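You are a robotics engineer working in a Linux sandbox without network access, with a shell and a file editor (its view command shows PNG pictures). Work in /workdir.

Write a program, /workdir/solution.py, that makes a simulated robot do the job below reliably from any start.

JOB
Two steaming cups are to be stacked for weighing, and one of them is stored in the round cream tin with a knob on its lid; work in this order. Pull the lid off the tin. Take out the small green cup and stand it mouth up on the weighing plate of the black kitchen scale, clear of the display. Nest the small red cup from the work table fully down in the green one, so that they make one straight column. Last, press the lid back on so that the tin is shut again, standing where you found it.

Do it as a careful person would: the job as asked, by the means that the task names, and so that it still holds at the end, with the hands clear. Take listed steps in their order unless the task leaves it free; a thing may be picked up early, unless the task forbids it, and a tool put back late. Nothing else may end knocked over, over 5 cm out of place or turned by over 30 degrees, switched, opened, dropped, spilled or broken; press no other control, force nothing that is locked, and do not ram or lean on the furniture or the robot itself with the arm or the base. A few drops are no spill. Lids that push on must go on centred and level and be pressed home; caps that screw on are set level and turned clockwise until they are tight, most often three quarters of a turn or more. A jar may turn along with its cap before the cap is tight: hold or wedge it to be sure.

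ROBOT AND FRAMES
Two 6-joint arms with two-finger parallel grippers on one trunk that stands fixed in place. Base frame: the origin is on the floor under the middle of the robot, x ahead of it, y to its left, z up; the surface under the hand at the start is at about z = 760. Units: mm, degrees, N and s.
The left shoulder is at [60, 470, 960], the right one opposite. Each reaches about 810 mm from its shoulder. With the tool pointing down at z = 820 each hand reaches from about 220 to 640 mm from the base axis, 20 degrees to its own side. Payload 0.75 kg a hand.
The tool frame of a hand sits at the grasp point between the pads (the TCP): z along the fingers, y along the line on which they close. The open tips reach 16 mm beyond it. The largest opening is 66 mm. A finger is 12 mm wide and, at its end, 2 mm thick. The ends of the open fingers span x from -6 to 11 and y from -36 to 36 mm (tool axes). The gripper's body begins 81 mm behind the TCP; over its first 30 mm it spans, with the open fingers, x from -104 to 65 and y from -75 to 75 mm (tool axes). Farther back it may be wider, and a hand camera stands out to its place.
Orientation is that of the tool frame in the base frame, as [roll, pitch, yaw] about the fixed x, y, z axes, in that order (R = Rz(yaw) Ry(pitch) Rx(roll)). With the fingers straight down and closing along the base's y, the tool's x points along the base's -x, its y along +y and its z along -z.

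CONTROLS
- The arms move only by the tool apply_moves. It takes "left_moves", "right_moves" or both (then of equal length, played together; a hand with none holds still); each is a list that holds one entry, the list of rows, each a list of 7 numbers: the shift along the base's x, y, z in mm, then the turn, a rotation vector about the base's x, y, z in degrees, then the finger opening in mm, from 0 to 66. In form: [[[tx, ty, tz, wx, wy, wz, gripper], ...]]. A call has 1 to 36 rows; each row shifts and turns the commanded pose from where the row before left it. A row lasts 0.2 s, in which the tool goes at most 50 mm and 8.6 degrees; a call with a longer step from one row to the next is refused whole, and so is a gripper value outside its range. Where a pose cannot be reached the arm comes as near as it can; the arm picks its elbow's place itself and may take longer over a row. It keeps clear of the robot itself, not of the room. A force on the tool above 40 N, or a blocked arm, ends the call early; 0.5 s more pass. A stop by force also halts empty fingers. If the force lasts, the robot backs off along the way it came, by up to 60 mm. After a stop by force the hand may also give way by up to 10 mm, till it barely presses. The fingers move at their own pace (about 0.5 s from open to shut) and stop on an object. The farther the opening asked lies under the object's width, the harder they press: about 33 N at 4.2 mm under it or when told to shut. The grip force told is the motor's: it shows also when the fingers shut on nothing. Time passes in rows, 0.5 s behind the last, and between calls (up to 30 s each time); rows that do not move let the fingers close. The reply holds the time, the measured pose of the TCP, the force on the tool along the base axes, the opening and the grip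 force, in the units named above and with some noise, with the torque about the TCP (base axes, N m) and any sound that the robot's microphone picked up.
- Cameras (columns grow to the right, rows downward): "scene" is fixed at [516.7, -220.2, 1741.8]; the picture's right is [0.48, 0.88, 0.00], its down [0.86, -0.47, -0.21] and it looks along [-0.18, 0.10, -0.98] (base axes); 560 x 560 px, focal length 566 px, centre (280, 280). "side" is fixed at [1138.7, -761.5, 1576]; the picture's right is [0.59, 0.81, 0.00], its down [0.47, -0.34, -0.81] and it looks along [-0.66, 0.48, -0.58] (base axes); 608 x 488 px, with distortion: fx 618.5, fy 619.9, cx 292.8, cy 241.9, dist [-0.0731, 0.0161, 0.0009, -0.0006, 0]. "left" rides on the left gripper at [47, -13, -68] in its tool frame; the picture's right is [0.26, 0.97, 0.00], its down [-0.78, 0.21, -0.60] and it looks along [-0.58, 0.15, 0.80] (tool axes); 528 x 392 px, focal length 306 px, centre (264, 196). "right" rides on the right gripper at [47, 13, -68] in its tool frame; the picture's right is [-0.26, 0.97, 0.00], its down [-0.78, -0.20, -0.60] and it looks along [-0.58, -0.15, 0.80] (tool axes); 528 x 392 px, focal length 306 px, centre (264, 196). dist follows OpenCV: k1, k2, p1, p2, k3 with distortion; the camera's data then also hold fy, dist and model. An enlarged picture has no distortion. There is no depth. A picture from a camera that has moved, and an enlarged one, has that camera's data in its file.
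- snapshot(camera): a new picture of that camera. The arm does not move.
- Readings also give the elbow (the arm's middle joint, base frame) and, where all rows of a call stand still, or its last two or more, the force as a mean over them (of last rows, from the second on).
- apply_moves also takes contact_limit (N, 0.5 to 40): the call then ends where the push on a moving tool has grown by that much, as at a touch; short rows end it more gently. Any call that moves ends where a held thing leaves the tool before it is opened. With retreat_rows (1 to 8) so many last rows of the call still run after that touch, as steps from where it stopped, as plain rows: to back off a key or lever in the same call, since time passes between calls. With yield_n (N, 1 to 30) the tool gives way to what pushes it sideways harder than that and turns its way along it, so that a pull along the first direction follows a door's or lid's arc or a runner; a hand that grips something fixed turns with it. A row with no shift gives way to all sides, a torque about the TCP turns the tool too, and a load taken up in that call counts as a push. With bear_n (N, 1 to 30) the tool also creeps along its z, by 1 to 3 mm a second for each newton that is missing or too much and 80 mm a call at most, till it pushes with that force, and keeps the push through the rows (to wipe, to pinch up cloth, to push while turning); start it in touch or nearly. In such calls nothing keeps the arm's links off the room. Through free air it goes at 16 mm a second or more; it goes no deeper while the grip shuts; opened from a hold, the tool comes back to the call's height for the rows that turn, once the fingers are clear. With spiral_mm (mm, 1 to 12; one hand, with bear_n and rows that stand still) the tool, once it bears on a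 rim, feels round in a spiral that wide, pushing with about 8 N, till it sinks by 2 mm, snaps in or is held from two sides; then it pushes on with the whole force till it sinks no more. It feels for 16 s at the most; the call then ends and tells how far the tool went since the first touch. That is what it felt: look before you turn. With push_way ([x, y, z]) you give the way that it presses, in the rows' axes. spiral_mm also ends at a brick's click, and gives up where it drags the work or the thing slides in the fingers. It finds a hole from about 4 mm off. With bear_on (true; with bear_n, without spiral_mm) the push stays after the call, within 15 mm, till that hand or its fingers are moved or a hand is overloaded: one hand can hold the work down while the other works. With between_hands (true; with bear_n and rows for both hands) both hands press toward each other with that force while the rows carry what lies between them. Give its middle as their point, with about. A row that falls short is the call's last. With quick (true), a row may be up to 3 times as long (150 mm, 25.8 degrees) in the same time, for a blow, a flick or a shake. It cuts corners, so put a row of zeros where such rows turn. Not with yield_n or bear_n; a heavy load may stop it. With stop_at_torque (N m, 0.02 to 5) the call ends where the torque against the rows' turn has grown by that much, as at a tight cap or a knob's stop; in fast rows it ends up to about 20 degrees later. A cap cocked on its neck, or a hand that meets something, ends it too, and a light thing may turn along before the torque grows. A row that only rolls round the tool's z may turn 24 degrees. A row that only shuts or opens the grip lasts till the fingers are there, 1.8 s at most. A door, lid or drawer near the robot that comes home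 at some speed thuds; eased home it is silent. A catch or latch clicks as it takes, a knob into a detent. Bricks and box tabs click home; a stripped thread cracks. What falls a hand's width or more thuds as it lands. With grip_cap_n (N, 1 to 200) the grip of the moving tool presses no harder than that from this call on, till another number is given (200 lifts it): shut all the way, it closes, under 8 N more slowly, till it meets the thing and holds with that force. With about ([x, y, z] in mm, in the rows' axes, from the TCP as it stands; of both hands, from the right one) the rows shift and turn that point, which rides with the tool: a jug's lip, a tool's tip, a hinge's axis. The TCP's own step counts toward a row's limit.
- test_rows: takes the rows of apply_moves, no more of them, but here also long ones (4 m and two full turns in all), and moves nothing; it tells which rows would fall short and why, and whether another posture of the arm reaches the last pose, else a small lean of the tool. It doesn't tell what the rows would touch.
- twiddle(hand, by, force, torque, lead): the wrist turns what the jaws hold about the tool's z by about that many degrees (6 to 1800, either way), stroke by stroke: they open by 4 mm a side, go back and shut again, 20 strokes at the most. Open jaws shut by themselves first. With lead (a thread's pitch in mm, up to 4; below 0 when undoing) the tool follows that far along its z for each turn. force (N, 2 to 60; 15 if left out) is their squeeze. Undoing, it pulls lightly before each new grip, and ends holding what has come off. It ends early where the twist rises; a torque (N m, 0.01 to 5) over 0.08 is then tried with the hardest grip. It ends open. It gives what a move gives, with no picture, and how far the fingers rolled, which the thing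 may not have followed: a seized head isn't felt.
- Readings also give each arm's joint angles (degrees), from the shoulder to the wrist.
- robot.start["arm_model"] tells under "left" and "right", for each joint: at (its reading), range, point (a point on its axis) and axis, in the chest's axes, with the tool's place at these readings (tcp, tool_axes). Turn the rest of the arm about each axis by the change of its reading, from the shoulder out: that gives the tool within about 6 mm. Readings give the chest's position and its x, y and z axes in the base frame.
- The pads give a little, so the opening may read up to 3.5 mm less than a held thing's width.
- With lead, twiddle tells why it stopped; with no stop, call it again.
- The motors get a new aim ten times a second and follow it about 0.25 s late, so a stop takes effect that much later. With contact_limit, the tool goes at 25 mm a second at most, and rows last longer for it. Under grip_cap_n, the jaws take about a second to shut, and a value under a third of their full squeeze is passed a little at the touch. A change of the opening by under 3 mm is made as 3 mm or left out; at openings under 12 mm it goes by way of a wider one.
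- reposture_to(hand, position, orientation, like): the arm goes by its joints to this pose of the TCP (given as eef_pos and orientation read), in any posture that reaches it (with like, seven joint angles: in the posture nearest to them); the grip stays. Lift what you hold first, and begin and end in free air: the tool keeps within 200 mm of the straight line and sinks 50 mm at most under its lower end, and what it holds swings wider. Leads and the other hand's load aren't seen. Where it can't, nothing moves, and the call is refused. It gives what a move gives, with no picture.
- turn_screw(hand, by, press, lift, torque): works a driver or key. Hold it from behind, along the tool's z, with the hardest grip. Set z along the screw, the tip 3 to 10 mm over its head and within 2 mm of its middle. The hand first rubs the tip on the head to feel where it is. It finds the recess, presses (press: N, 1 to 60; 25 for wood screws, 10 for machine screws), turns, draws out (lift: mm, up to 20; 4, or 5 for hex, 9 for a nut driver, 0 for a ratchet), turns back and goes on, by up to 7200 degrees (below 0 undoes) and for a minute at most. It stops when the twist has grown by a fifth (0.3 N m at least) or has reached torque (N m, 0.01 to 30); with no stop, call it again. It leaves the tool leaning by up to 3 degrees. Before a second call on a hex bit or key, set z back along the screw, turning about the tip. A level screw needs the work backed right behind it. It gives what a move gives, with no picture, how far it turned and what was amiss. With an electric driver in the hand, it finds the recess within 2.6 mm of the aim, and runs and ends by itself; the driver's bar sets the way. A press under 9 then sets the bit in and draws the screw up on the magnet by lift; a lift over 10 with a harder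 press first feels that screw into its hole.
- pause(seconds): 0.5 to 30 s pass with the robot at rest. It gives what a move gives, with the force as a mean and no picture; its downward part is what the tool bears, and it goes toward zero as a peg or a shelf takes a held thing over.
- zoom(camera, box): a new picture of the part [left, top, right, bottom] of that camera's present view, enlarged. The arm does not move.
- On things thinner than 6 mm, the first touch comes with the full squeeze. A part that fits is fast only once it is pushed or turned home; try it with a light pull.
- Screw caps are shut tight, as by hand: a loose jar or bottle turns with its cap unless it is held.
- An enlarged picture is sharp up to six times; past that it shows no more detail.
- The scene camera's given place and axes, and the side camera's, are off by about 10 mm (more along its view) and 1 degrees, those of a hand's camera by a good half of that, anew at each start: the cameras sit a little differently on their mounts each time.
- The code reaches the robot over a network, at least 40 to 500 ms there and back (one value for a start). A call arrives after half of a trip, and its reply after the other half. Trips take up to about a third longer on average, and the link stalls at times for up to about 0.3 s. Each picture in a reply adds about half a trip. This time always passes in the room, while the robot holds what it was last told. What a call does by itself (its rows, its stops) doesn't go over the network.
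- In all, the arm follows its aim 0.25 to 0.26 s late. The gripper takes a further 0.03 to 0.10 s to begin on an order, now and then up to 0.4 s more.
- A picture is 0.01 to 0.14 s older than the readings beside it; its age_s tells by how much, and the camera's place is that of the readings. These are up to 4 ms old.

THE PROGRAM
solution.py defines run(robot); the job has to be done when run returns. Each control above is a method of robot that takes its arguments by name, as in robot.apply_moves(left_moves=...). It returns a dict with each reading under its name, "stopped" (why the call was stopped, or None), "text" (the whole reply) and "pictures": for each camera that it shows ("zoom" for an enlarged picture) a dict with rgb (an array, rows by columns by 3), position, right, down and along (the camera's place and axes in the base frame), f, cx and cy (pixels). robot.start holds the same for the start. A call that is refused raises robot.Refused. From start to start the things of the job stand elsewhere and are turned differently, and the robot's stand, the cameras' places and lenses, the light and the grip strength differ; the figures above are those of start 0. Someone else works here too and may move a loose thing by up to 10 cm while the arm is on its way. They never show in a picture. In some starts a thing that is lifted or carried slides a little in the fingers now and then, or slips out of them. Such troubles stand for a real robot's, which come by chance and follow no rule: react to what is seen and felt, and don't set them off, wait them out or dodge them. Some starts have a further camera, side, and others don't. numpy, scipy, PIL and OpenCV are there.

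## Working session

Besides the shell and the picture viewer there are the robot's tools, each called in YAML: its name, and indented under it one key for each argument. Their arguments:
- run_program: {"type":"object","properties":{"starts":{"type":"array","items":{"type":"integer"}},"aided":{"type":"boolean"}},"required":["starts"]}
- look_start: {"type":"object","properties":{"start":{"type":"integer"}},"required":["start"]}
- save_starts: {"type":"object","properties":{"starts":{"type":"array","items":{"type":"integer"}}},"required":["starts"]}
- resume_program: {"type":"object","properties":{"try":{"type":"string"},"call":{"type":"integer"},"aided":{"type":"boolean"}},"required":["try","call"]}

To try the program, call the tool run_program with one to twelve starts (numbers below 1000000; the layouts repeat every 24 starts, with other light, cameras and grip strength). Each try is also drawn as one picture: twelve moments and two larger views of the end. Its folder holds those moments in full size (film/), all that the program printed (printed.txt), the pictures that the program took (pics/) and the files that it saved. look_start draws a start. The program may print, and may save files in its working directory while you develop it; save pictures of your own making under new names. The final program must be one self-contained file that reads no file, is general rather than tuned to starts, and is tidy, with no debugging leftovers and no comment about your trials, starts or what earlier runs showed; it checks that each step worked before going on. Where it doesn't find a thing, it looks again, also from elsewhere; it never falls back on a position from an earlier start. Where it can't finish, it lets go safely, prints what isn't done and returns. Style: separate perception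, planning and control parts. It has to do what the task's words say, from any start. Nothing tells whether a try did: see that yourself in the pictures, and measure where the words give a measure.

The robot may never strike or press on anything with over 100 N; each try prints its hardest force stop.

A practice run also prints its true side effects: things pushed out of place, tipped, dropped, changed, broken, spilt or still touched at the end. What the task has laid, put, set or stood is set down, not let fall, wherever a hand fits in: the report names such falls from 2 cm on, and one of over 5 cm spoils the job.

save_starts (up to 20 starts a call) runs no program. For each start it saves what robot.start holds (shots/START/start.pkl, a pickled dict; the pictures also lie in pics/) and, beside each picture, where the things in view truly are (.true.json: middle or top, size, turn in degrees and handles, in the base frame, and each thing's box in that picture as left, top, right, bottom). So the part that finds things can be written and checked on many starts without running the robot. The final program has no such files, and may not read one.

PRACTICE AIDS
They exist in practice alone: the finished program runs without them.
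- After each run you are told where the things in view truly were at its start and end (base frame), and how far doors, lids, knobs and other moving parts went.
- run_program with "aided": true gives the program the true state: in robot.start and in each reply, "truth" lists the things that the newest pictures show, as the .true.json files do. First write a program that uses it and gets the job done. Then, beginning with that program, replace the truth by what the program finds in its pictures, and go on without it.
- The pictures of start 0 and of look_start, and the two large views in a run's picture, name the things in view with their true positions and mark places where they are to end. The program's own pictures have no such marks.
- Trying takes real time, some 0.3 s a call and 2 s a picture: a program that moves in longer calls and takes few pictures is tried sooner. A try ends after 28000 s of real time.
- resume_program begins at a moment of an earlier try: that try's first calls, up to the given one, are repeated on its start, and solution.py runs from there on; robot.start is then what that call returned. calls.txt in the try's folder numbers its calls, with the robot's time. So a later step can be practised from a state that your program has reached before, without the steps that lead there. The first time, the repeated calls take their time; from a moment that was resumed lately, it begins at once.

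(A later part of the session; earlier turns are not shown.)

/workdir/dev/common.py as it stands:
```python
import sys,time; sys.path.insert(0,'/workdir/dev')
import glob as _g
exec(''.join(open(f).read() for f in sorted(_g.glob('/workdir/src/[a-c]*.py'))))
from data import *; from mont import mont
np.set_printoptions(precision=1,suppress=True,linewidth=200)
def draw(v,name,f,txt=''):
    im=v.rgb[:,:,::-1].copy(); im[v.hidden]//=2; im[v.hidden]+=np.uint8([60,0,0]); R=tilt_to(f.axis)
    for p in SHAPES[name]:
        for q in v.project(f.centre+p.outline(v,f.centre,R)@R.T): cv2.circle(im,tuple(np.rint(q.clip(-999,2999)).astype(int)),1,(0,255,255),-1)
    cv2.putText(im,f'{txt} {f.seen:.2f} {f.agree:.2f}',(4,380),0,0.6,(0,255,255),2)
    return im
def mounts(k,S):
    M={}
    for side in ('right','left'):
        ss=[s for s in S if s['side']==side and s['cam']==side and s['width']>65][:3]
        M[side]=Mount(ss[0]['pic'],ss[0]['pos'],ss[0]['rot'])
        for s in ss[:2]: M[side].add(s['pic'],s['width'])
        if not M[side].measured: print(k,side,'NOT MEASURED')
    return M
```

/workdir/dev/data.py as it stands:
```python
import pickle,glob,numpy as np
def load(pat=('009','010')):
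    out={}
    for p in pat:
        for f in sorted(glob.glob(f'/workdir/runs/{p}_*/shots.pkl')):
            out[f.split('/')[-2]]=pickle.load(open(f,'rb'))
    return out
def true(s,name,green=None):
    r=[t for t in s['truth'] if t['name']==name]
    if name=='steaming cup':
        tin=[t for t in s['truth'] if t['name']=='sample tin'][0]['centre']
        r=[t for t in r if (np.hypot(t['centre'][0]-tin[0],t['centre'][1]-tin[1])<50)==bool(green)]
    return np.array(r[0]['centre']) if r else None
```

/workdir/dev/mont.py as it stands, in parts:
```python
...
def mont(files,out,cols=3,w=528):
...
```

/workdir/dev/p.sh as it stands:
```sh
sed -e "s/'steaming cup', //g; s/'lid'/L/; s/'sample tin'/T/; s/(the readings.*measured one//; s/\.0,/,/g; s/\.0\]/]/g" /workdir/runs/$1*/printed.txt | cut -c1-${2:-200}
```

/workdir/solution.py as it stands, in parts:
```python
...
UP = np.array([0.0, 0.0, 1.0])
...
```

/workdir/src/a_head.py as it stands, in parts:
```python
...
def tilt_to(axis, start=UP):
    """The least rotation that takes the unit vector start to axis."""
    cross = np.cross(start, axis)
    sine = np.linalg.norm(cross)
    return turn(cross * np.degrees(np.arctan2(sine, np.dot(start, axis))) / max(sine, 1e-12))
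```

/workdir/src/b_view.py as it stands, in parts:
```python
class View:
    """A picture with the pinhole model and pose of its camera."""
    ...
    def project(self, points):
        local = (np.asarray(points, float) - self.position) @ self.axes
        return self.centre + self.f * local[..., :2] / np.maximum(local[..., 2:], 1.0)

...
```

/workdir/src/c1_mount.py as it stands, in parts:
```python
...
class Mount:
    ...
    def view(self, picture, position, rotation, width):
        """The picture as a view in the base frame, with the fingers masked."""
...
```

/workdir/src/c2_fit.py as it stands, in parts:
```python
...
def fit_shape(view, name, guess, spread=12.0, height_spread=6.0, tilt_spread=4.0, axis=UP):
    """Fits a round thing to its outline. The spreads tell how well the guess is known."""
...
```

View /workdir/start0/pics/000_scene.png

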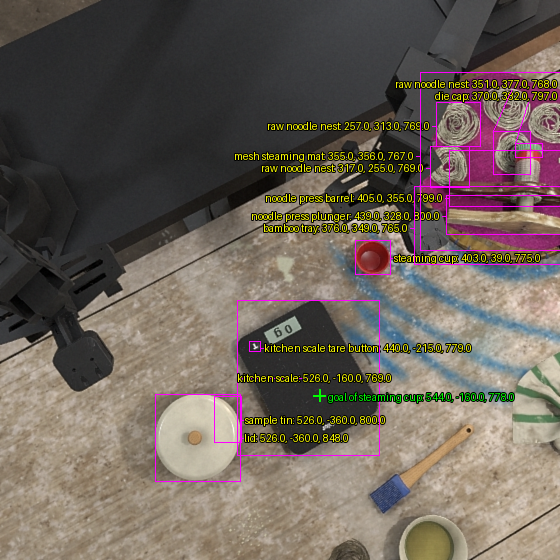

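```bash
cd /workdir && cat dev/mont.py; ls view runs/015_start4 runs/015_start4/pics | head -60; cat shots/0/pics/000_scene.true.json | head -c 2500; python -c "
import pickle
st=pickle.load(open('shots/0/start.pkl','rb')); print(st.keys()); print(st['arm_model']['right']); print({k:v for k,v in st['pictures']['right'].items() if k!='rgb'})"
```

```text
import sys, cv2, numpy as np, glob, os
def mont(files,out,cols=3,w=528):
    ims=[]
    for f in files:
        im=cv2.imread(f) if isinstance(f,str) else f
        s=w/im.shape[1]; im=cv2.resize(im,None,fx=s,fy=s,interpolation=cv2.INTER_AREA if s<1 else cv2.INTER_CUBIC)
        if isinstance(f,str): cv2.putText(im,os.path.basename(f)[:-4],(4,16),0,0.5,(0,255,255),1)
        ims.append(im)
    rows=[]
    for i in range(0,len(ims),cols):
        r=ims[i:i+cols]; H=max(x.shape[0] for x in r)
        r=[cv2.copyMakeBorder(x,0,H-x.shape[0],0,w-x.shape[1],0) for x in r]
        while len(r)<cols: r.append(np.zeros_like(r[0]))
        rows.append(np.hstack(r))
    cv2.imwrite(out,np.vstack(rows))
if __name__=='__main__':
    run=glob.glob(f'/workdir/runs/{sys.argv[1]}_*')[0]
    fs=sorted(glob.glob(run+'/pics/*.png'))
    fs=[f for f in fs if not os.path.basename(f).startswith('000')]
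    if len(sys.argv)>2 and sys.argv[2]!='all':
        ids=[int(x) for x in sys.argv[2].split(',')]
        fs=[f for f in fs if int(os.path.basename(f)[:3]) in ids]
    mont(fs,'/workdir/view/m.png',int(sys.argv[3]) if len(sys.argv)>3 else 3,int(sys.argv[4]) if len(sys.argv)>4 else 528)
runs/015_start4:
calls.txt
film
film.png
pics
printed.txt
shots.pkl
solution.py

runs/015_start4/pics:
000_left.json
000_left.png
000_right.json
000_right.png
000_scene.json
000_scene.png
000_side.json
000_side.png
005_right.json
005_right.png
007_right.json
007_right.png
009_right.json
009_right.png
015_right.json
015_right.png
026_right.json
026_right.png
029_right.json
029_right.png
031_right.json
031_right.png
038_right.json
038_right.png
041_right.json
041_right.png
043_right.json
043_right.png
045_right.json
045_right.png
047_right.json
047_right.png
050_right.json
050_right.png
051_right.json
051_right.png
053_right.json
053_right.png
054_right.json
054_right.png
056_right.json
056_right.png
062_right.json
062_right.png
065_right.json
065_right.png
067_right.json
067_right.png
070_right.json
070_right.png
{"time_s": 0.0, "things": [{"name": "sample tin", "centre": [526.0, -360.0, 800.0], "size": [126.0, 126.0, 80.0], "yaw": -90.0, "tilt": 0, "foot_top_z": [760.0, 840.0], "box": [214, 396, 241, 442]}, {"name": "kitchen scale pan", "top": [544.0, -160.0, 778.0], "size": [146.0, 140.0], "yaw": -90.0}, {"name": "steaming cup", "centre": [403.0, 39.0, 775.0], "size": [61.0, 61.0, 29.0], "yaw": -106.0, "tilt": 0, "foot_top_z": [760.0, 789.0], "box": [355, 240, 390, 274]}, {"name": "lid", "centre": [526.0, -360.0, 848.0], "size": [132.0, 132.0, 44.0], "yaw": -90.0, "tilt": 0, "foot_top_z": [826.0, 870.0], "handles": [[526.0, -360.0, 865.0]], "box": [155, 394, 240, 481]}, {"name": "raw noodle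 nest", "centre": [317.0, 255.0, 769.0], "corners": [[345.0, 231.0, 769.0], [340.0, 284.0, 768.0], [285.0, 274.0, 767.0], [298.0, 224.0, 769.0]], "top_z": 772.0, "box": [430, 146, 469, 187]}, {"name": "kitchen scale tare button", "centre": [440.0, -215.0, 779.0], "handles": [[440.0, -215.0, 781.0]], "moves": "slides", "axis": [0.0, 0.0, -1.0], "now": -0.0, "shut_open": [0.0, 2.0], "box": [249, 341, 260, 351]}, {"name": "kitchen scale", "centre": [526.0, -160.0, 769.0], "size": [170.0, 220.0, 18.0], "yaw": -90.0, "tilt": 0, "foot_top_z": [760.0, 778.0], "box": [237, 300, 379, 455]}, {"name": "noodle press plunger", "centre": [439.0, 328.0, 800.0], "size": [260.0, 70.0, 114.0], "yaw": -127.0, "tilt": 90, "foot_top_z": [744.0, 855.0], "handles": [[534.0, 374.0, 815.0], [421.0, 225.0, 785.0]], "box": [446, 195, 560, 234]}, {"name": "noodle press barrel", "centre": [405.0, 355.0, 799.0], "size": [260.0, 70.0, 94.0], "yaw": -127.0, "tilt": 92, "foot_top_z": [741.0, 856.0], "handles": [[492.0, 406.0, 816.0], [378.0, 257.0, 785.0]], "box": [449, 150, 560, 206]}, {"name": "raw noodle nest", "centre": [257.0, 313.0, 769.0], "corners": [[292.0, 331.0, 769.0], [234.0, 347.0, 770.0], [220.0, 295.0, 773.0], [275.0, 278.0, 768.0]], "top_z": 776.0, "box": [436, 102, 480, 146]}, {"name": "bamboo tray", "centre": [376.0, 349.0, 765.0], "size": [358.0, 358.0, 11.0], "yaw": -57.0, "tilt": 0, "foot_top_z": [760.0, 771.0], "box": [414, 186, 560, 264]}, {"name": "mesh steaming mat", "centre": [355.0, 356.0, 767.0], "corners": [[542.0, 372.0, 771.0], [371.0, 541.0, 774.0], [190.0, 354.0, 774.0], [353.0, 187.0, 769.0]], "top_z": 775.0, "own_corners": [[271.0, 507.0, 774.0], [219.0, 244.0, 774.0], [489.0, 262.0, 765.0], [493.0, 494.0, 773.0]], "lies_open": 1.0, "box": [420, 72, 560, 250]}, {"name":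 "diedict_keys(['stopped', 'text', 'clock', 'left_eef_pos', 'left_orientation', 'left_contact_force', 'left_torque', 'left_width', 'left_grasp_force', 'left_joint angles', 'left_elbow', 'right_eef_pos', 'right_orientation', 'right_contact_force', 'right_torque', 'right_width', 'right_grasp_force', 'right_joint angles', 'right_elbow', 'chest position', 'chest axes', 'pictures', 'arm_model'])
{'at': [19.82, -16.44, 0.0, 108.06, -0.07, 88.91, 19.73], 'range': [[-175.0, 175.0], [-104.0, 70.0], [0.0, 0.0], [2.0, 178.0], [-175.0, 175.0], [-105.0, 126.0], [-175.0, 175.0]], 'point': [[60.0, -470.0, -48.0], [60.0, -470.0, 0.0], [60.0, -470.0, 0.0], [33.9, -479.4, 304.6], [222.0, -411.6, 298.9], [316.0, -377.8, 296.1], [315.1, -378.2, 191.4]], 'axis': [[0.0, 0.0, 1.0], [-0.339, 0.9408, 0.0], [0.0, 0.0, 0.0], [-0.339, 0.9408, 0.0], [0.9404, 0.3389, -0.0282], [-0.339, 0.9408, -0.0013], [-0.0082, -0.0043, -1.0]], 'slides': [False, False, False, False, False, False, False], 'tcp': [314.4, -378.6, 96.4], 'tool_axes': [[-1.0, -0.0008, 0.0074], [-0.0008, 1.0, -0.0043], [-0.0074, -0.0043, -1.0]]}
{'position': array([ 268. , -366.3, 1124.7]), 'right': array([ 0.2557,  0.9668, -0.0053]), 'down': array([ 0.7802, -0.2031,  0.5916]), 'along': array([ 0.5709, -0.1554, -0.8062]), 'f': 306.4, 'cx': 264.0, 'cy': 196.0, 'age_s': 0.045}
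```

```bash
cd /workdir && for f in e6 e7 e8 e9 e10; do echo "#### $f"; cat dev/$f.py; done; sh dev/p.sh 011 170 | tail -40; sh dev/p.sh 012 170 | tail -40
```

```text
#### e6
import pickle
np.set_printoptions(precision=1, suppress=True, linewidth=200)
def run(robot):
    L,R=Arm(robot,'left'),Arm(robot,'right'); shots=[]; T={'t':robot.start['truth']}
    def things(n): return [np.array(t['centre']) for t in T['t'] if t['name']==n]
    def snap(a,tag,cam=None,at=None,size=100):
        cam=cam or a.side
        r=robot.snapshot(camera=cam); T['t']=r['truth']; pic=list(r['pictures'].values())[0]
        shots.append(dict(tag=tag,side=a.side,pic=pic,cam=cam,pos=a.position,rot=a.rotation,width=a.width,truth=r['truth']))
        if at is not None:
            v=View(pic); c=v.project(at); h=size*v.pixels_per_mm(at)
            box=np.clip(np.r_[c-[h,h*.75],c+[h,h*.75]],0,np.r_[v.size,v.size])
            r=robot.zoom(camera=cam,box=[int(b) for b in box])
            shots.append(dict(tag=tag+'z',side=a.side,pic=r['pictures']['zoom'],cam=cam,pos=a.position,rot=a.rotation,width=a.width,truth=r['truth']))
    def go(a,p,r,step=30,n=2,tag=''):
        for k in range(n):
            a.move(p,r,step=step); e=r.T@(a.position-p)
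            if np.abs(e).max()<1: break
        if a.stopped: print(tag,a.stopped)
    tin=things('sample tin')[0]; red=things('steaming cup')[0]
    go(L,[300,480,1080],L.facing([300,480]),n=1); go(R,[300,-480,1080],R.facing([300,-480]),n=1)
    snap(R,'scene','scene')
    k=np.r_[tin[:2],865]; r=R.facing(k); out=unit(np.r_[tin[:2]-[60,-470],0])
    go(R,k-out*160+[0,0,60],R.facing(k,60)); go(R,k-out*160+[0,0,-5],R.facing(k,60)); snap(R,'sideshut',at=k-[0,0,25],size=85)
    go(R,k-out*160+[0,0,120],R.facing(k,30),n=1)
    go(R,k+[0,0,120],r); go(R,k+[0,0,45],r); R.grip(45); go(R,k+[0,0,6],r,step=10); R.grip(0)
    go(R,R.position+[0,0,45],r,step=6,n=1)
    go(R,k+[0,0,90],r)
    o=unit(np.r_[tin[:2]-[60,470],0])
    go(L,k-o*330+[0,0,100],L.facing(k,60),n=1); go(L,k-o*280+[0,0,0],L.facing(k,60),n=1); snap(L,'sideopen',at=k+[0,0,65],size=85); snap(L,'sideopen2',at=k+[0,0,-55],size=85)
    go(L,k-o*330+[0,0,100],L.facing(k,60),n=1)
    o=unit(np.r_[red[:2]-[60,470],0]); go(L,red-o*130+[0,0,150],L.facing(red,50),n=1); go(L,red-o*110+[0,0,40],L.facing(red,50),n=2); snap(L,'cupside',at=red,size=45)
    pickle.dump(shots,open('shots.pkl','wb'))
#### e7
def run(robot):
    s=Lab(robot); L,R=s.L,s.R; N=('lid','sample tin')
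    s.aside(L); k=s.take_lid(np.r_[s.tin0[:2],865]); p0,r0=R.position,R.rotation; up=R.up(k)
    s.tell(R,'held',N)
    for dx,dy in ((0,0),(0,2),(3,0),(0,-4),(-5,0),(0,7)):
        R.move(R.position+up*35,r0,step=6); s.tell(R,'up',N)
        tin=s.thing('sample tin')
        if tin is None: s.refresh(); tin=s.thing('sample tin')
        goal=p0+(tin-s.tin0)*[1,1,0]+r0@[dx,dy,0]
        print('--- offset',dx,dy,'tin shift',tin-s.tin0)
        R.settle(goal+up*22,r0,step=10); s.tell(R,'over',N)
        for h in (14,8,2,-4,-12,-20,-30):
            R.move(goal+up*h,r0,step=4,learn=False); s.tell(R,'h%d'%h,N)
            if 'click' in R.reply['text'] or 'sound' in R.reply['text']: print(R.reply['text'])
        R.relax(); s.tell(R,'relaxed',N)
    s.save()
#### e8
def run(robot):
    s=Lab(robot); L,R=s.L,s.R; C=('steaming cup',)
    red=s.thing('steaming cup')+[0,0,14]; pan=s.thing('kitchen scale pan')
    s.aside(L); k=s.take_lid(np.r_[s.tin0[:2],865]); off=k-np.r_[s.tin0[:2],865]
    s.park_lid(np.r_[s.tin0[:2],760]+[0,-190,0]+off*[0,0,1])
    c=s.inside(R,'green',k-[0,0,72],(170,110,75))
    R.move(c+R.up(c)*95,R.level(c),step=12); s.tell(R,'lifted',C)
    goal=pan+[0,0,29]+off; lean=float(np.clip((np.linalg.norm(goal[:2]-[60,-470])-590)/3.3,0,20)); print('lean',lean)
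    R.move(goal+[0,0,90],R.level(goal,lean)); s.down(R,goal,R.level(goal,lean),R.up(goal),'set',C,(10,6,2,-2,-6))
    R.grip(15); s.tell(R,'released',C); R.move(R.position+[0,0,60],R.rotation,step=10); s.tell(R,'away',C); s.aside(R)
    for mode,lean,dx,dy in (('in',0,0,0),('out',0,0,0),('out',15,3,3),('out',25,0,-5),('in',0,6,0),('in',10,0,0)):
        print('=====',mode,lean,dx,dy)
        L.grip(66); L.move(goal+[0,0,140],L.level(goal,lean)); g=s.home(L,'green',goal,(100,45),lean)
        L.move(g+[0,0,100],L.level(goal,lean))
        c=s.inside(L,'red',red,lean=lean) if mode=='in' else s.outside(L,'red',red,lean)
        held=L.rotation.T@(c-L.position)
        L.move(L.position+L.up(c)*65,L.rotation,step=10); s.tell(L,'lifted',C)
        r=L.level(g,lean); tgt=g+L.up(g)*6-r@held+r@[dx,dy,0]
        L.move(tgt+[0,0,45],r); s.tell(L,'over',C); s.down(L,tgt,r,L.up(g),'nest',C,(10,5,0,-4,-8))
        L.grip(15 if mode=='in' else 66); s.tell(L,'released',C); L.move(L.position+[0,0,50],L.rotation,step=10); L.grip(66); s.tell(L,'away',C)
        c=s.inside(L,'red',g+[0,0,6],(60,)); L.move(L.position+[0,0,50],L.rotation,step=10); s.tell(L,'unnest',C)
        L.move(red+[0,0,70],L.level(red)); s.down(L,red,L.level(red),L.up(red),'back',C); L.grip(15); L.move(red+[0,0,100],L.level(red),step=15)
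    s.save()
#### e9
def run(robot):
    s=Lab(robot); L,R=s.L,s.R; C=('steaming cup',)
    red=s.thing('steaming cup')+[0,0,14]; home=red.copy()
    for mode,lean,par in (('out',0,10),('out',15,6),('out',25,20),('cap',0,4),('cap',0,10),('step',0,0)):
        print('=====',mode,lean,par)
        if mode=='out': c=s.outside(L,'red',red,lean,cap=par); rel=66
        else:
            L.grip(66); c=s.home(L,'red',red,(130,70)); L.grip(20); r=L.level(c); rel=20
            L.settle(c+r@[-2.5,0,-30],r,step=15); L.settle(c+r@[-2.5,0,-1],r,step=10)
            if mode=='cap': L.grip(45,grip_cap_n=par); s.tell(L,'inside',C); L.grip(45); s.tell(L,'inside',C)
            else:
                for g in (24,27,30,33,36):
                    L.grip(g,grip_cap_n=200); s.tell(L,'g%d %.1f'%(g,L.reply['left_grasp_force']),C)
                    if L.width<g-1: break
        p,r=L.position,L.rotation; up=L.up(c)
        L.move(p+up*50,r,step=10); s.tell(L,'lifted',C)
        L.move(p+up*50+[-60,0,0],r); L.move(p+up*50,r); s.tell(L,'carried',C)
        s.down(L,p,r,up,'back',C,(0,-4,-8)); L.grip(rel); s.tell(L,'released',C); L.move(L.position+[0,0,50],L.rotation,step=10); s.tell(L,'away',C)
        red=s.thing('steaming cup')+[0,0,14]
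        if red[2]>795: break
    s.save()
#### e10
def run(robot):
    s=Lab(robot); L,R=s.L,s.R; C=('steaming cup',)
    red=s.thing('steaming cup')+[0,0,14]; pan=s.thing('kitchen scale pan')
    s.aside(L); k=s.take_lid(np.r_[s.tin0[:2],865]); off=k-np.r_[s.tin0[:2],865]
    s.park_lid(np.r_[s.tin0[:2],760]+[0,-180,0]+off*[0,0,1])
    c=s.rim(R,'green',k-[0,0,72],0,6,(170,110,60)); held=R.rotation.T@(c-R.position)
    R.move(R.position+R.up(c)*90,R.level(c),step=12); s.tell(R,'lifted',C+('sample tin',))
    need=lambda a,p: float(np.clip((np.linalg.norm((p-a.kin.shoulder)[:2])-585)/3.2,0,32))
    goal=pan+[0,0,29]+off; lean=min(need(R,goal),15); print('lean',lean); r=R.level(goal,lean); tgt=goal-r@held
    R.move(tgt+[0,0,80],r); s.down(R,tgt,r,R.up(goal),'set',C,(10,6,2,-2,-6,-10))
    R.grip(66); s.tell(R,'released',C); R.move(R.position+[0,0,60],R.rotation,step=10); s.tell(R,'away',C); R.move(R.position+[0,0,60],R.level(goal)); s.aside(R)
    A=L if need(L,goal)<31 else R
    for depth,dx,dy in ((5,0,0),(10,0,0),(6,4,4)):
        lean=max(need(A,goal),need(A,red)); print('=====',A.side,lean,depth,dx,dy)
        A.grip(66); A.move(goal+[0,0,140],A.level(goal,lean)); g=s.home(A,'green',goal,(100,45),lean)
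        A.move(g+[0,0,100],A.level(goal,lean))
        c=s.rim(A,'red',red,lean,depth); held=A.rotation.T@(c-A.position)
        A.move(A.position+A.up(c)*65,A.rotation,step=10); s.tell(A,'lifted',C)
        r=A.level(g,lean); tgt=g+A.up(g)*6-r@held+r@[dx,dy,0]
        A.move(tgt+[0,0,45],r); s.tell(A,'over',C); s.down(A,tgt,r,A.up(g),'nest',C,(10,5,0,-4,-8))
        A.grip(66); s.tell(A,'released',C); A.move(A.position+[0,0,50],A.rotation,step=10); s.tell(A,'away',C)
        c=s.rim(A,'red',g+[0,0,6],lean,3,(50,)); held=A.rotation.T@(c-A.position); A.move(A.position+[0,0,50],A.rotation,step=10); s.tell(A,'unnest',C)
        r=A.level(red,lean); A.move(red+[0,0,70],r); s.down(A,red-r@held,r,A.up(red),'back',C); A.grip(66); A.move(A.position+[0,0,100],r,step=15)
    s.save()
h8 tcp [341.4 -95.5 878.2] w 19.0 F [0.3 2.4 8.5]   [(T, [343, -104, 800], 0), (L, [341, -105, 859], 2)]
h2 tcp [342.  -96.1 869.7] w 19.0 F [1.3 3.5 4.9]   [(T, [342, -105, 800], 0), (L, [342, -106, 851], 2)]
h-4 tcp [342.4 -95.7 866.7] w 18.7 F [2.2 3.4 7.6]   [(T, [342, -106, 800], 0), (L, [342, -106, 848], 1)]
h-12 tcp [343.  -95.6 866.5] w 18.7 F [ 1.6  5.4 21. ]   [(T, [342, -106, 800], 0), (L, [342, -106, 848], 0)]
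h-20 tcp [343.2 -95.5 866.4] w 18.7 F [-1.4  2.6 30.3]   [(T, [342, -106, 800], 0), (L, [342, -106, 848], 0)]
h-30 tcp [343.2 -95.2 866.7] w 18.7 F [-8.8 -5.8 39.1] stopped in row 10 (right hand): the force on the tool passed its limit at 43 N   [(T, [342, -105, 800], 0), (L, [34
relaxed tcp [343.1 -95.2 866.7] w 18.7 F [ 7.3 12.4  2.1]   [(T, [342, -105, 800], 0), (L, [342, -105, 848], 0)]
up tcp [341.4 -94.6 902. ] w 18.7 F [ 0.5 -0.4 -8.8]   [(T, [342, -106, 800], 0), (L, [340, -105, 883], 1)]
--- offset 0 -4 tin shift [4. 4. 0.]
over tcp [345.4 -98.5 889.5] w 18.7 F [11.2 14.8 -2.7]   [(T, [342, -106, 800], 0), (L, [344, -109, 871], 1)]
h14 tcp [345.2 -98.4 881.9] w 18.7 F [1.5 2.5 5.4]   [(T, [342, -106, 800], 0), (L, [344, -109, 863], 1)]
h8 tcp [345.7 -98.1 879.8] w 18.7 F [ 3.3  3.3 10.1]   [(T, [342, -105, 800], 0), (L, [344, -108, 861], 1)]
h2 tcp [346.  -97.9 879.4] w 19.0 F [ 5.   5.  18.9]   [(T, [342, -105, 800], 0), (L, [345, -108, 861], 1)]
h-4 tcp [346.4 -96.9 879.2] w 19.0 F [ 2.4  0.6 22.2]   [(T, [342, -105, 800], 0), (L, [345, -107, 860], 1)]
h-12 tcp [347.  -97.2 878.3] w 19.0 F [-3.4 -5.6 28.2]   [(T, [342, -105, 800], 0), (L, [346, -106, 859], 3)]
h-20 tcp [348.1 -96.8 876.9] w 19.4 F [-0.9 -4.8 37.5]   [(T, [343, -104, 800], 0), (L, [346, -106, 858], 4)]
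h-30 tcp [348.1 -96.3 877.8] w 19.4 F [5.6 5.7 5.4] stopped in row 10 (right hand): the force on the tool passed its limit at 40 N   [(T, [344, -104, 800], 0), (L, [347, 
relaxed tcp [348.  -96.5 878. ] w 19.4 F [ 2.2  1.7 -1.1]   [(T, [344, -104, 800], 0), (L, [347, -105, 859], 3)]
up tcp [344.5 -96.7 913.4] w 19.0 F [ 0.5 -0.2 -8.7]   [(T, [343, -104, 800], 0), (L, [342, -106, 894], 3)]
--- offset -5 0 tin shift [5. 6. 0.]
over tcp [346.3 -89.9 891. ] w 19.0 F [-2.3 -2.5 -8.2]   [(T, [343, -104, 800], 0), (L, [344, -100, 872], 3)]
h14 tcp [346.4 -89.5 882.4] w 19.0 F [1.4 3.  5.8]   [(T, [343, -104, 800], 0), (L, [345, -100, 863], 3)]
h8 tcp [347.1 -88.8 880.6] w 19.0 F [0.9 2.4 8.3]   [(T, [343, -104, 800], 0), (L, [346, -99, 862], 2)]
h2 tcp [347.3 -88.7 879. ] w 19.0 F [ 1.5  5.7 16.8]   [(T, [343, -104, 800], 0), (L, [346, -99, 860], 2)]
h-4 tcp [347.5 -88.3 878.6] w 19.0 F [ 0.4  5.1 23.7]   [(T, [343, -104, 800], 0), (L, [346, -99, 860], 3)]
h-12 tcp [348.  -87.4 877.7] w 19.0 F [-3.1  0.1 30.4]   [(T, [343, -104, 800], 0), (L, [347, -98, 859], 5)]
h-20 tcp [348.6 -86.7 876.9] w 19.0 F [-7.4 -3.4 37.5]   [(T, [344, -104, 800], 0), (L, [347, -97, 858], 6)]
h-30 tcp [348.7 -86.2 877. ] w 19.0 F [3.9 6.4 4.8] stopped in row 10 (right hand): the force on the tool passed its limit at 42 N   [(T, [344, -103, 800], 0), (L, [348, 
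relaxed tcp [348.5 -86.7 877.2] w 19.0 F [5.6 8.  0.9]   [(T, [344, -103, 800], 0), (L, [348, -98, 858], 6)]
up tcp [346.2 -86.8 912.7] w 19.0 F [ 0.6  0.1 -8.8]   [(T, [344, -103, 800], 0), (L, [344, -97, 894], 8)]
--- offset 0 7 tin shift [6. 7. 0.]
over tcp [338.6 -88.  889.7] w 19.0 F [2.2 1.7 4.5]   [(T, [344, -103, 800], 0), (L, [337, -99, 870], 8)]
h14 tcp [339.7 -88.6 883.3] w 19.0 F [0.6 2.7 6.4]   [(T, [344, -103, 800], 0), (L, [339, -99, 864], 2)]
h8 tcp [340.1 -87.4 880.4] w 19.0 F [1.9 2.4 9.7]   [(T, [344, -103, 800], 0), (L, [340, -97, 861], 1)]
h2 tcp [340.5 -87.  879.9] w 19.0 F [ 0.1  3.  15.6]   [(T, [344, -103, 800], 0), (L, [340, -97, 861], 2)]
h-4 tcp [340.8 -86.8 879.7] w 19.0 F [-5.1 -2.9 23. ]   [(T, [344, -103, 800], 0), (L, [341, -97, 861], 2)]
h-12 tcp [341.3 -86.1 879.6] w 19.0 F [-2.5  1.6 34. ]   [(T, [345, -103, 800], 0), (L, [341, -96, 861], 2)]
h-20 tcp [341.5 -85.3 880.1] w 19.0 F [3.1 4.8 4.7] stopped in row 9 (right hand): the force on the tool passed its limit at 49 N   [(T, [345, -102, 800], 0), (L, [342, -
h-30 tcp [341.9 -84.5 880.4] w 19.0 F [4.1 5.7 5.1] stopped in row 9 (right hand): the force on the tool passed its limit at 47 N   [(T, [346, -101, 800], 0), (L, [342, -
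relaxed tcp [341.7 -84.9 881.5] w 19.0 F [-2.1 -2.7 -1.5]   [(T, [346, -101, 800], 0), (L, [342, -95, 862], 2)]
```

```bash
cd /workdir && cat dev/e5.py && cat > dev/t9.py <<'EOF'
from common import *
for k,S in load(('009','010')).items():
    M=mounts(k,S); print('==',k)
    for s in S:
        if s['cam']=='scene' or s['width']<60: continue
        tag=s['tag']
        nm='lid' if tag.startswith(('lid','knob')) else 'red' if tag.startswith('red') else 'tin' if tag.startswith('tin') else None
        if nm is None: print('   skip',tag); continue
        try: t={'lid':lambda:true(s,'lid')+[0,0,17],'red':lambda:true(s,'steaming cup')+[0,0,14],'tin':lambda:true(s,'sample tin')+[0,0,40]}[nm]()
        except Exception as e: continue
        v=M[s['side']].view(s['pic'],s['pos'],s['rot'],s['width'])
        f=fit_shape(v,nm,t,30,10,4)
        if f.agree<0.5 or f.seen<0.25: print('   bad',tag); continue
        C=tilt_to(UP,f.axis)
        print('%-10s %s'%(tag,s['side'][0]),'dist %3.0f'%np.linalg.norm(f.centre-s['pos']),'A',f.centre-t,'B',s['pos']+C@(f.centre-s['pos'])-t,'axis',np.degrees(f.axis[:2]))
EOF
python dev/t9.py | grep -v skip | head -120
```

```text
import pickle
np.set_printoptions(precision=1, suppress=True, linewidth=200)
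def run(robot):
    L,R=Arm(robot,'left'),Arm(robot,'right'); shots=[]; T={'t':robot.start['truth']}
    def things(n): return [np.array(t['centre']) for t in T['t'] if t['name']==n]
    def snap(a,tag,cam=None):
        r=robot.snapshot(camera=cam or a.side); T['t']=r['truth']
        shots.append(dict(tag=tag,side=a.side,pic=list(r['pictures'].values())[0],cam=cam or a.side,pos=a.position,rot=a.rotation,width=a.width,truth=r['truth']))
    def go(a,p,r,step=30,n=2,tag=''):
        out=[]
        for k in range(n):
            a.move(p,r,step=step); e=r.T@(a.position-p); out.append('%5.1f %5.1f %5.1f (%.1f)'%(*e,np.linalg.norm(turn_vector(a.rotation@r.T))))
            if np.abs(e).max()<1: break
        if a.stopped: print(tag,a.stopped)
    tin=things('sample tin')[0]; red=things('steaming cup')[0]
    go(L,[300,480,1080],L.facing([300,480]),n=1); go(R,[300,-480,1080],R.facing([300,-480]),n=1)
    snap(R,'scene','scene')
    for a,c in ((R,np.r_[tin[:2],0]+[-20,-170,980]),(L,np.r_[red[:2],0]+[-40,60,940])):
        for j in range(2):
            c=c+[0,25*j,0]; go(a,c,turn(UP*(-20 if a is R else 25)*j)@a.facing(c),n=1)
            for g in (66,46,26): a.grip(g); snap(a,'cal%d'%g)
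        a.grip(66)
    go(L,[300,480,1080],L.facing([300,480]),n=1)
    k=np.r_[tin[:2],865]; r=R.facing(k)
    go(R,k+[0,0,120],r); snap(R,'lid120')
    go(R,k+[0,0,45],r); snap(R,'lid45')
    R.grip(45)
    go(R,k+[0,0,6],r,step=10); snap(R,'lid6')
    R.grip(0); snap(R,'lidheld')
    go(R,R.position+[0,0,45],r,step=6,n=1); snap(R,'lidup'); print('tin moved',things('sample tin')[0]-tin)
    park=k+[0,-190,0]
    go(R,park+[0,0,50],R.facing(park),n=1); snap(R,'lidcarry')
    go(R,park+[0,0,-58],R.facing(park),step=15,n=1)
    for i in range(3):
        p=R.position-[0,0,4]; R.move(p,R.facing(park),learn=False); pass
    R.move(R.position,R.rotation,learn=False)
    R.grip(66); go(R,park+[0,0,0],R.facing(park),n=1); snap(R,'lidparked'); go(R,park+[0,0,90],R.facing(park),n=1); snap(R,'lidparked')
    tin=things('sample tin')[0]
    for z in (980,920,870):
        go(R,np.r_[tin[:2],z],r); snap(R,'tin%d'%z)
    go(R,np.r_[tin[:2],980],r,n=1); go(R,[300,-480,1080],R.facing([300,-480]),n=1); snap(R,'scene2','scene')
    lean=float(np.clip((np.linalg.norm(red[:2]-[60,470])-570)/3,0,30)); r=L.facing(red,lean)
    for z in (920,850): go(L,np.r_[red[:2],z],r); snap(L,'red%d'%z)
    r2=L.facing(red,30)
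    for d in (100,50,25): go(L,np.r_[red[:2],789]-r2[:,2]*d,r2); snap(L,'redlean%d'%d)
    go(L,np.r_[red[:2],850],r); L.grip(15)
    go(L,np.r_[red[:2],788],r,step=10); snap(L,'redin')
    for g in (35,45):
        L.grip(g); print(g,L.width,L.reply['left_grasp_force'])
    snap(L,'redin2')
    go(L,np.r_[red[:2],850],r,step=10,n=1); snap(L,'redup'); print(things('steaming cup'),L.width)
    pickle.dump(shots,open('shots.pkl','wb'))
009_start5 right NOT MEASURED
009_start5 left NOT MEASURED
== 009_start5
lid120     r dist 123 A [ 0.2 -8.9 -2.6] B [-0.  -0.2 -3. ] axis [-0.1  4.1]
lid45      r dist  47 A [ 0.3 -3.5 -2.4] B [ 0.1 -0.2 -2.5] axis [-0.3  4. ]
lid45_66   r dist  46 A [ 0.1 -3.6 -2.3] B [-0.1 -0.3 -2.4] axis [-0.2  4.1]
lidparked  r dist  69 A [-1.9 -2.3 -2.2] B [-0.   2.2 -2.2] axis [1.5 3.7]
lidparked  r dist 158 A [-3.9 -9.5 -1.8] B [ 0.1  1.4 -1.8] axis [1.4 3.9]
tin980     r dist 143 A [  0.2 -10.9  -2.3] B [-1.5  1.  -2.7] axis [-0.7  4.8]
tin920     r dist  82 A [-0.2 -6.4 -2.3] B [-1.6 -0.2 -2.5] axis [-1.   4.3]
tin870     r dist  32 A [-0.5 -2.8 -3. ] B [-1.  -0.7 -3. ] axis [-0.8  3.8]
red920     l dist 118 A [-13.7   6.7  13.8] B [-4.5  8.5 13.3] axis [4.5 0.9]
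red850     l dist  48 A [-7.2  9.2 12.7] B [-3.5 10.4 12.6] axis [4.5 1.5]
== 010_start0
lid120     r dist 119 A [ 1.  -1.3  0.6] B [0.3 0.2 0.6] axis [-0.4  0.7]
lid45      r dist  44 A [ 0.7 -0.2  0.3] B [0.3 0.4 0.3] axis [-0.5  0.7]
lidparked  r dist  70 A [-0.1 -0.2  0.4] B [-0.1  0.5  0.2] axis [0.  0.6]
lidparked  r dist 156 A [-0.4 -1.6  0.8] B [-0.1  0.1  0.6] axis [0.1 0.6]
tin980     r dist 139 A [ 0.2 -1.6  0.3] B [-4.4 -1.8  0.4] axis [-1.9 -0.1]
tin920     r dist  78 A [ 0.1 -0.7  0.3] B [-1.3 -0.8  0.3] axis [-1.  -0.1]
tin870     r dist  30 A [-0.1 -0.1  0.6] B [-0.4 -0.1  0.6] axis [-0.4  0.1]
red920     l dist 129 A [ 6.4  6.8 -0.7] B [ 3.7  2.  -0.9] axis [-1.2 -2.1]
red850     l dist  62 A [ 3.6  3.2 -1.7] B [ 1.2  0.3 -1.9] axis [-2.2 -2.7]
redlean100 l dist  94 A [ 0.   1.2 -3.3] B [-1.3  0.3 -3.1] axis [-0.8 -0.6]
redlean50  l dist  62 A [-1.8 -1.  -2.8] B [-2.7 -2.5 -2.7] axis [-1.2 -2. ]
redlean25  l dist  58 A [-1.2 -2.4 -3.5] B [-1.5 -3.2 -4. ] axis [-0.6 -1.9]
== 010_start13
lid120     r dist 117 A [ 1.5 -9.4  0.5] B [ 2.6 -3.8  0.2] axis [0.5 2.8]
lid45      r dist  43 A [ 1.6 -5.   0.3] B [ 1.8 -3.1  0.2] axis [0.4 2.6]
lidparked  r dist  70 A [-0.1 -3.6  0.4] B [ 2.  -1.  -0.4] axis [1.8 2.3]
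lidparked  r dist 156 A [-2.8 -8.8  1. ] B [ 2.1 -2.2 -0. ] axis [1.8 2.4]
tin980     r dist 143 A [  0.2 -10.4  -0.5] B [-2.2 -5.3 -0.8] axis [-1.   2.1]
tin920     r dist  80 A [ 0.5 -6.5 -0.1] B [-0.2 -3.4 -0.2] axis [-0.5  2.2]
tin870     r dist  30 A [ 0.6 -3.8 -0.3] B [ 0.5 -2.6 -0.4] axis [-0.1  2.3]
red920     l dist 130 A [-3.5  4.7  0.2] B [3.3 3.7 0.2] axis [ 3.  -0.5]
red850     l dist  60 A [-0.6  4.9 -0.1] B [2.6 4.6 0.1] axis [ 3.1 -0.3]
redlean100 l dist 107 A [ 2.6  7.1 -6.5] B [ 7.5  7.1 -4.1] axis [3. 0.]
redlean50  l dist  54 A [ 4.4  6.8 -5.6] B [ 6.7  6.8 -4.3] axis [ 2.8 -0.1]
redlean25  l dist  29 A [ 3.4  6.5 -4.1] B [ 4.4  6.1 -3.6] axis [ 2.2 -1.1]
== 010_start19
lid120     r dist 120 A [ -1.8 -12.1   0.7] B [ 3.3 -7.1  0.3] axis [2.4 2.4]
lid45      r dist  44 A [ 1.5 -8.7  0.2] B [ 3.2 -7.  -0. ] axis [2.3 2.3]
lidparked  r dist  69 A [-3.1 -3.7  0.5] B [ 0.8 -2.6  0.1] axis [3.4 1. ]
lidparked  r dist 158 A [-8. -6.  1.] B [ 1.2 -3.1  0.3] axis [3.4 1. ]
tin980     r dist 141 A [ -3.5 -13.    0. ] B [ -4.2 -10.   -0.2] axis [-0.3  1.2]
tin920     r dist  79 A [ -0.9 -10.4   0.7] B [ 0.9 -8.5  0.5] axis [1.3 1.4]
tin870     r dist  31 A [ 1.1 -8.4  0.9] B [ 1.8 -7.6  0.8] axis [1.3 1.7]
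red920     l dist 129 A [0.3 1.2 1.6] B [3.7 0.4 1.7] axis [ 1.5 -0.4]
red850     l dist  60 A [0.4 0.4 0.7] B [ 1.1 -0.4  0.7] axis [ 0.7 -0.7]
redlean100 l dist 104 A [ 1.2 -1.3 -1.9] B [-1.7 -1.9 -3. ] axis [-1.8 -0.4]
redlean50  l dist  52 A [ 1.8 -1.3 -1.5] B [ 2.2 -1.6 -1.2] axis [ 0.6 -0.4]
redlean25  l dist  27 A [ 0.9 -2.4 -1.5] B [ 0.7 -3.5 -1.1] axis [-0.4 -2.7]
== 010_start22
lid120     r dist 119 A [-1.1 -5.7  0.6] B [ 1.5 -2.5  0.5] axis [1.2 1.5]
lid45      r dist  44 A [ 0.5 -3.3  0.4] B [ 1.4 -2.2  0.3] axis [1.1 1.4]
lidparked  r dist  69 A [-1.2  1.3  0.1] B [0.9 1.6 0. ] axis [1.9 0.2]
lidparked  r dist 158 A [-4.7 -0.1  0.6] B [0.8 0.5 0.5] axis [2.  0.2]
tin980     r dist 140 A [-2.6 -6.2  0.3] B [-5.1 -5.3  0.3] axis [-1.   0.4]
tin920     r dist  80 A [-1.2 -4.1  0.6] B [-0.5 -3.4  0.6] axis [0.5 0.5]
tin870     r dist  30 A [-0.5 -2.8  0.5] B [-0.2 -2.5  0.4] axis [0.6 0.7]
red920     l dist 129 A [-2.3  0.9 -0.5] B [ 0.6 -0.6 -0.5] axis [ 1.3 -0.7]
red850     l dist  61 A [-0.8  1.3 -1.2] B [ 0.7  1.3 -1.2] axis [1.5 0.1]
redlean100 l dist 102 A [ 2.3  1.8 -2.7] B [ 2.3  3.9 -3.7] axis [0.  1.3]
redlean50  l dist  53 A [ 2.9  1.  -2.6] B [ 3.   0.3 -2.3] axis [ 0.1 -0.8]
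redlean25  l dist  27 A [ 3.2  0.9 -2.7] B [ 3.3  0.6 -2.5] axis [ 0.2 -0.9]
== 010_start3
lid120     r dist 123 A [11.3  4.4 -2.6] B [ 1.5  7.7 -3. ] axis [-4.5  1.6]
lid45      r dist  49 A [ 5.   6.9 -2.6] B [ 1.3  8.  -2.7] axis [-4.4  1.3]
lidparked  r dist  66 A [ 6.   1.3 -0.7] B [ 2.2  4.1 -1.2] axis [-3.3  2.4]
lidparked  r dist 156 A [12.2 -5.2  0.3] B [ 2.5  3.2 -0.8] axis [-3.6  3.1]
tin980     r dist 143 A [12.8  4.  -1.9] B [-0.1 10.4 -2.3] axis [-5.2  2.5]
tin920     r dist  83 A [ 7.1  5.9 -2.4] B [-0.8  8.5 -2.4] axis [-5.5  1.8]
tin870     r dist  32 A [ 4.5  4.5 -0.3] B [ 3.4  5.1 -0.3] axis [-2.1  1.1]
red920     l dist 129 A [ 1.5 -1.4  1.4] B [ 3.4 -3.5  1.5] axis [ 0.8 -0.9]
red850     l dist  60 A [ 1.1 -2.1  0.2] B [ 1.2 -2.5  0.2] axis [ 0.1 -0.4]
redlean100 l dist 102 A [ 0.8 -2.7  1.3] B [-1.7 -1.  -0.5] axis [-1.7  1.1]
redlean50  l dist  54 A [ 2.1 -2.4 -0.9] B [ 3.3 -1.5 -0.7] axis [1.6 1.2]
redlean25  l dist  31 A [ 2. -3. -1.] B [ 2.4 -2.6 -0.9] axis [1.1 1.1]
== 010_start9
lid120     r dist 118 A [2.4 1.9 2. ] B [0.4 1.3 2. ] axis [-1.  -0.3]
lid45      r dist  42 A [0.3 2.5 2. ] B [-0.4  2.2  2. ] axis [-0.9 -0.5]
lidparked  r dist  66 A [2.7 0.9 0.7] B [1.8 1.2 0.6] axis [-0.8  0.2]
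lidparked  r dist 156 A [ 4.2 -0.4  1.3] B [2.1 0.8 1.2] axis [-0.8  0.4]
tin980     r dist 138 A [2.4 1.7 1.5] B [-2.8 -1.1  1.5] axis [-2.1 -1.2]
tin920     r dist  78 A [0.3 2.6 1.6] B [-2.9  1.2  1.6] axis [-2.3 -1. ]
tin870     r dist  29 A [-1.   2.1  1.4] B [-2.3  1.5  1.4] axis [-2.4 -1.2]
red920     l dist 127 A [-16.4  -2.8   4. ] B [-14.4   0.4   3.7] axis [0.9 1.5]
red850     l dist  59 A [-7.5  2.6  1.8] B [-2.2  5.4  1.7] axis [5.2 2.8]
redlean100 l dist 100 A [ 1.8 12.1 -1.7] B [ 9.6 17.6  0.5] axis [5.  3.5]
redlean50  l dist  49 A [ 6.2 13.8 -1. ] B [ 9.4 16.   0.7] axis [4.4 3. ]
redlean25  l dist  25 A [ 7.6 12.7  1.9] B [ 8.2 13.8  2.7] axis [2.  3.5]
```

```bash
cd /workdir && cat > dev/v1.py <<'EOF'
from common import *
ims=[]
for k,S in load(('010',)).items():
    for s in S:
        if s['tag']=='scene2':
            v=View(s['pic']); t=true(s,'sample tin'); c=v.project(t).astype(int) if t is not None else np.array([280,280])
            im=cv2.copyMakeBorder(v.rgb[:,:,::-1],200,200,200,200,0)[c[1]+100:c[1]+300,c[0]+100:c[0]+370]; ims.append(im)
for k,S in load(('010',)).items():
    for s in S:
        if s['tag']=='tin980': ims.append(s['pic']['rgb'][:,:,::-1].copy())
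mont(ims,'/workdir/view/m.png',3,440)
EOF
python dev/v1.py
```

```text
(no output)
```

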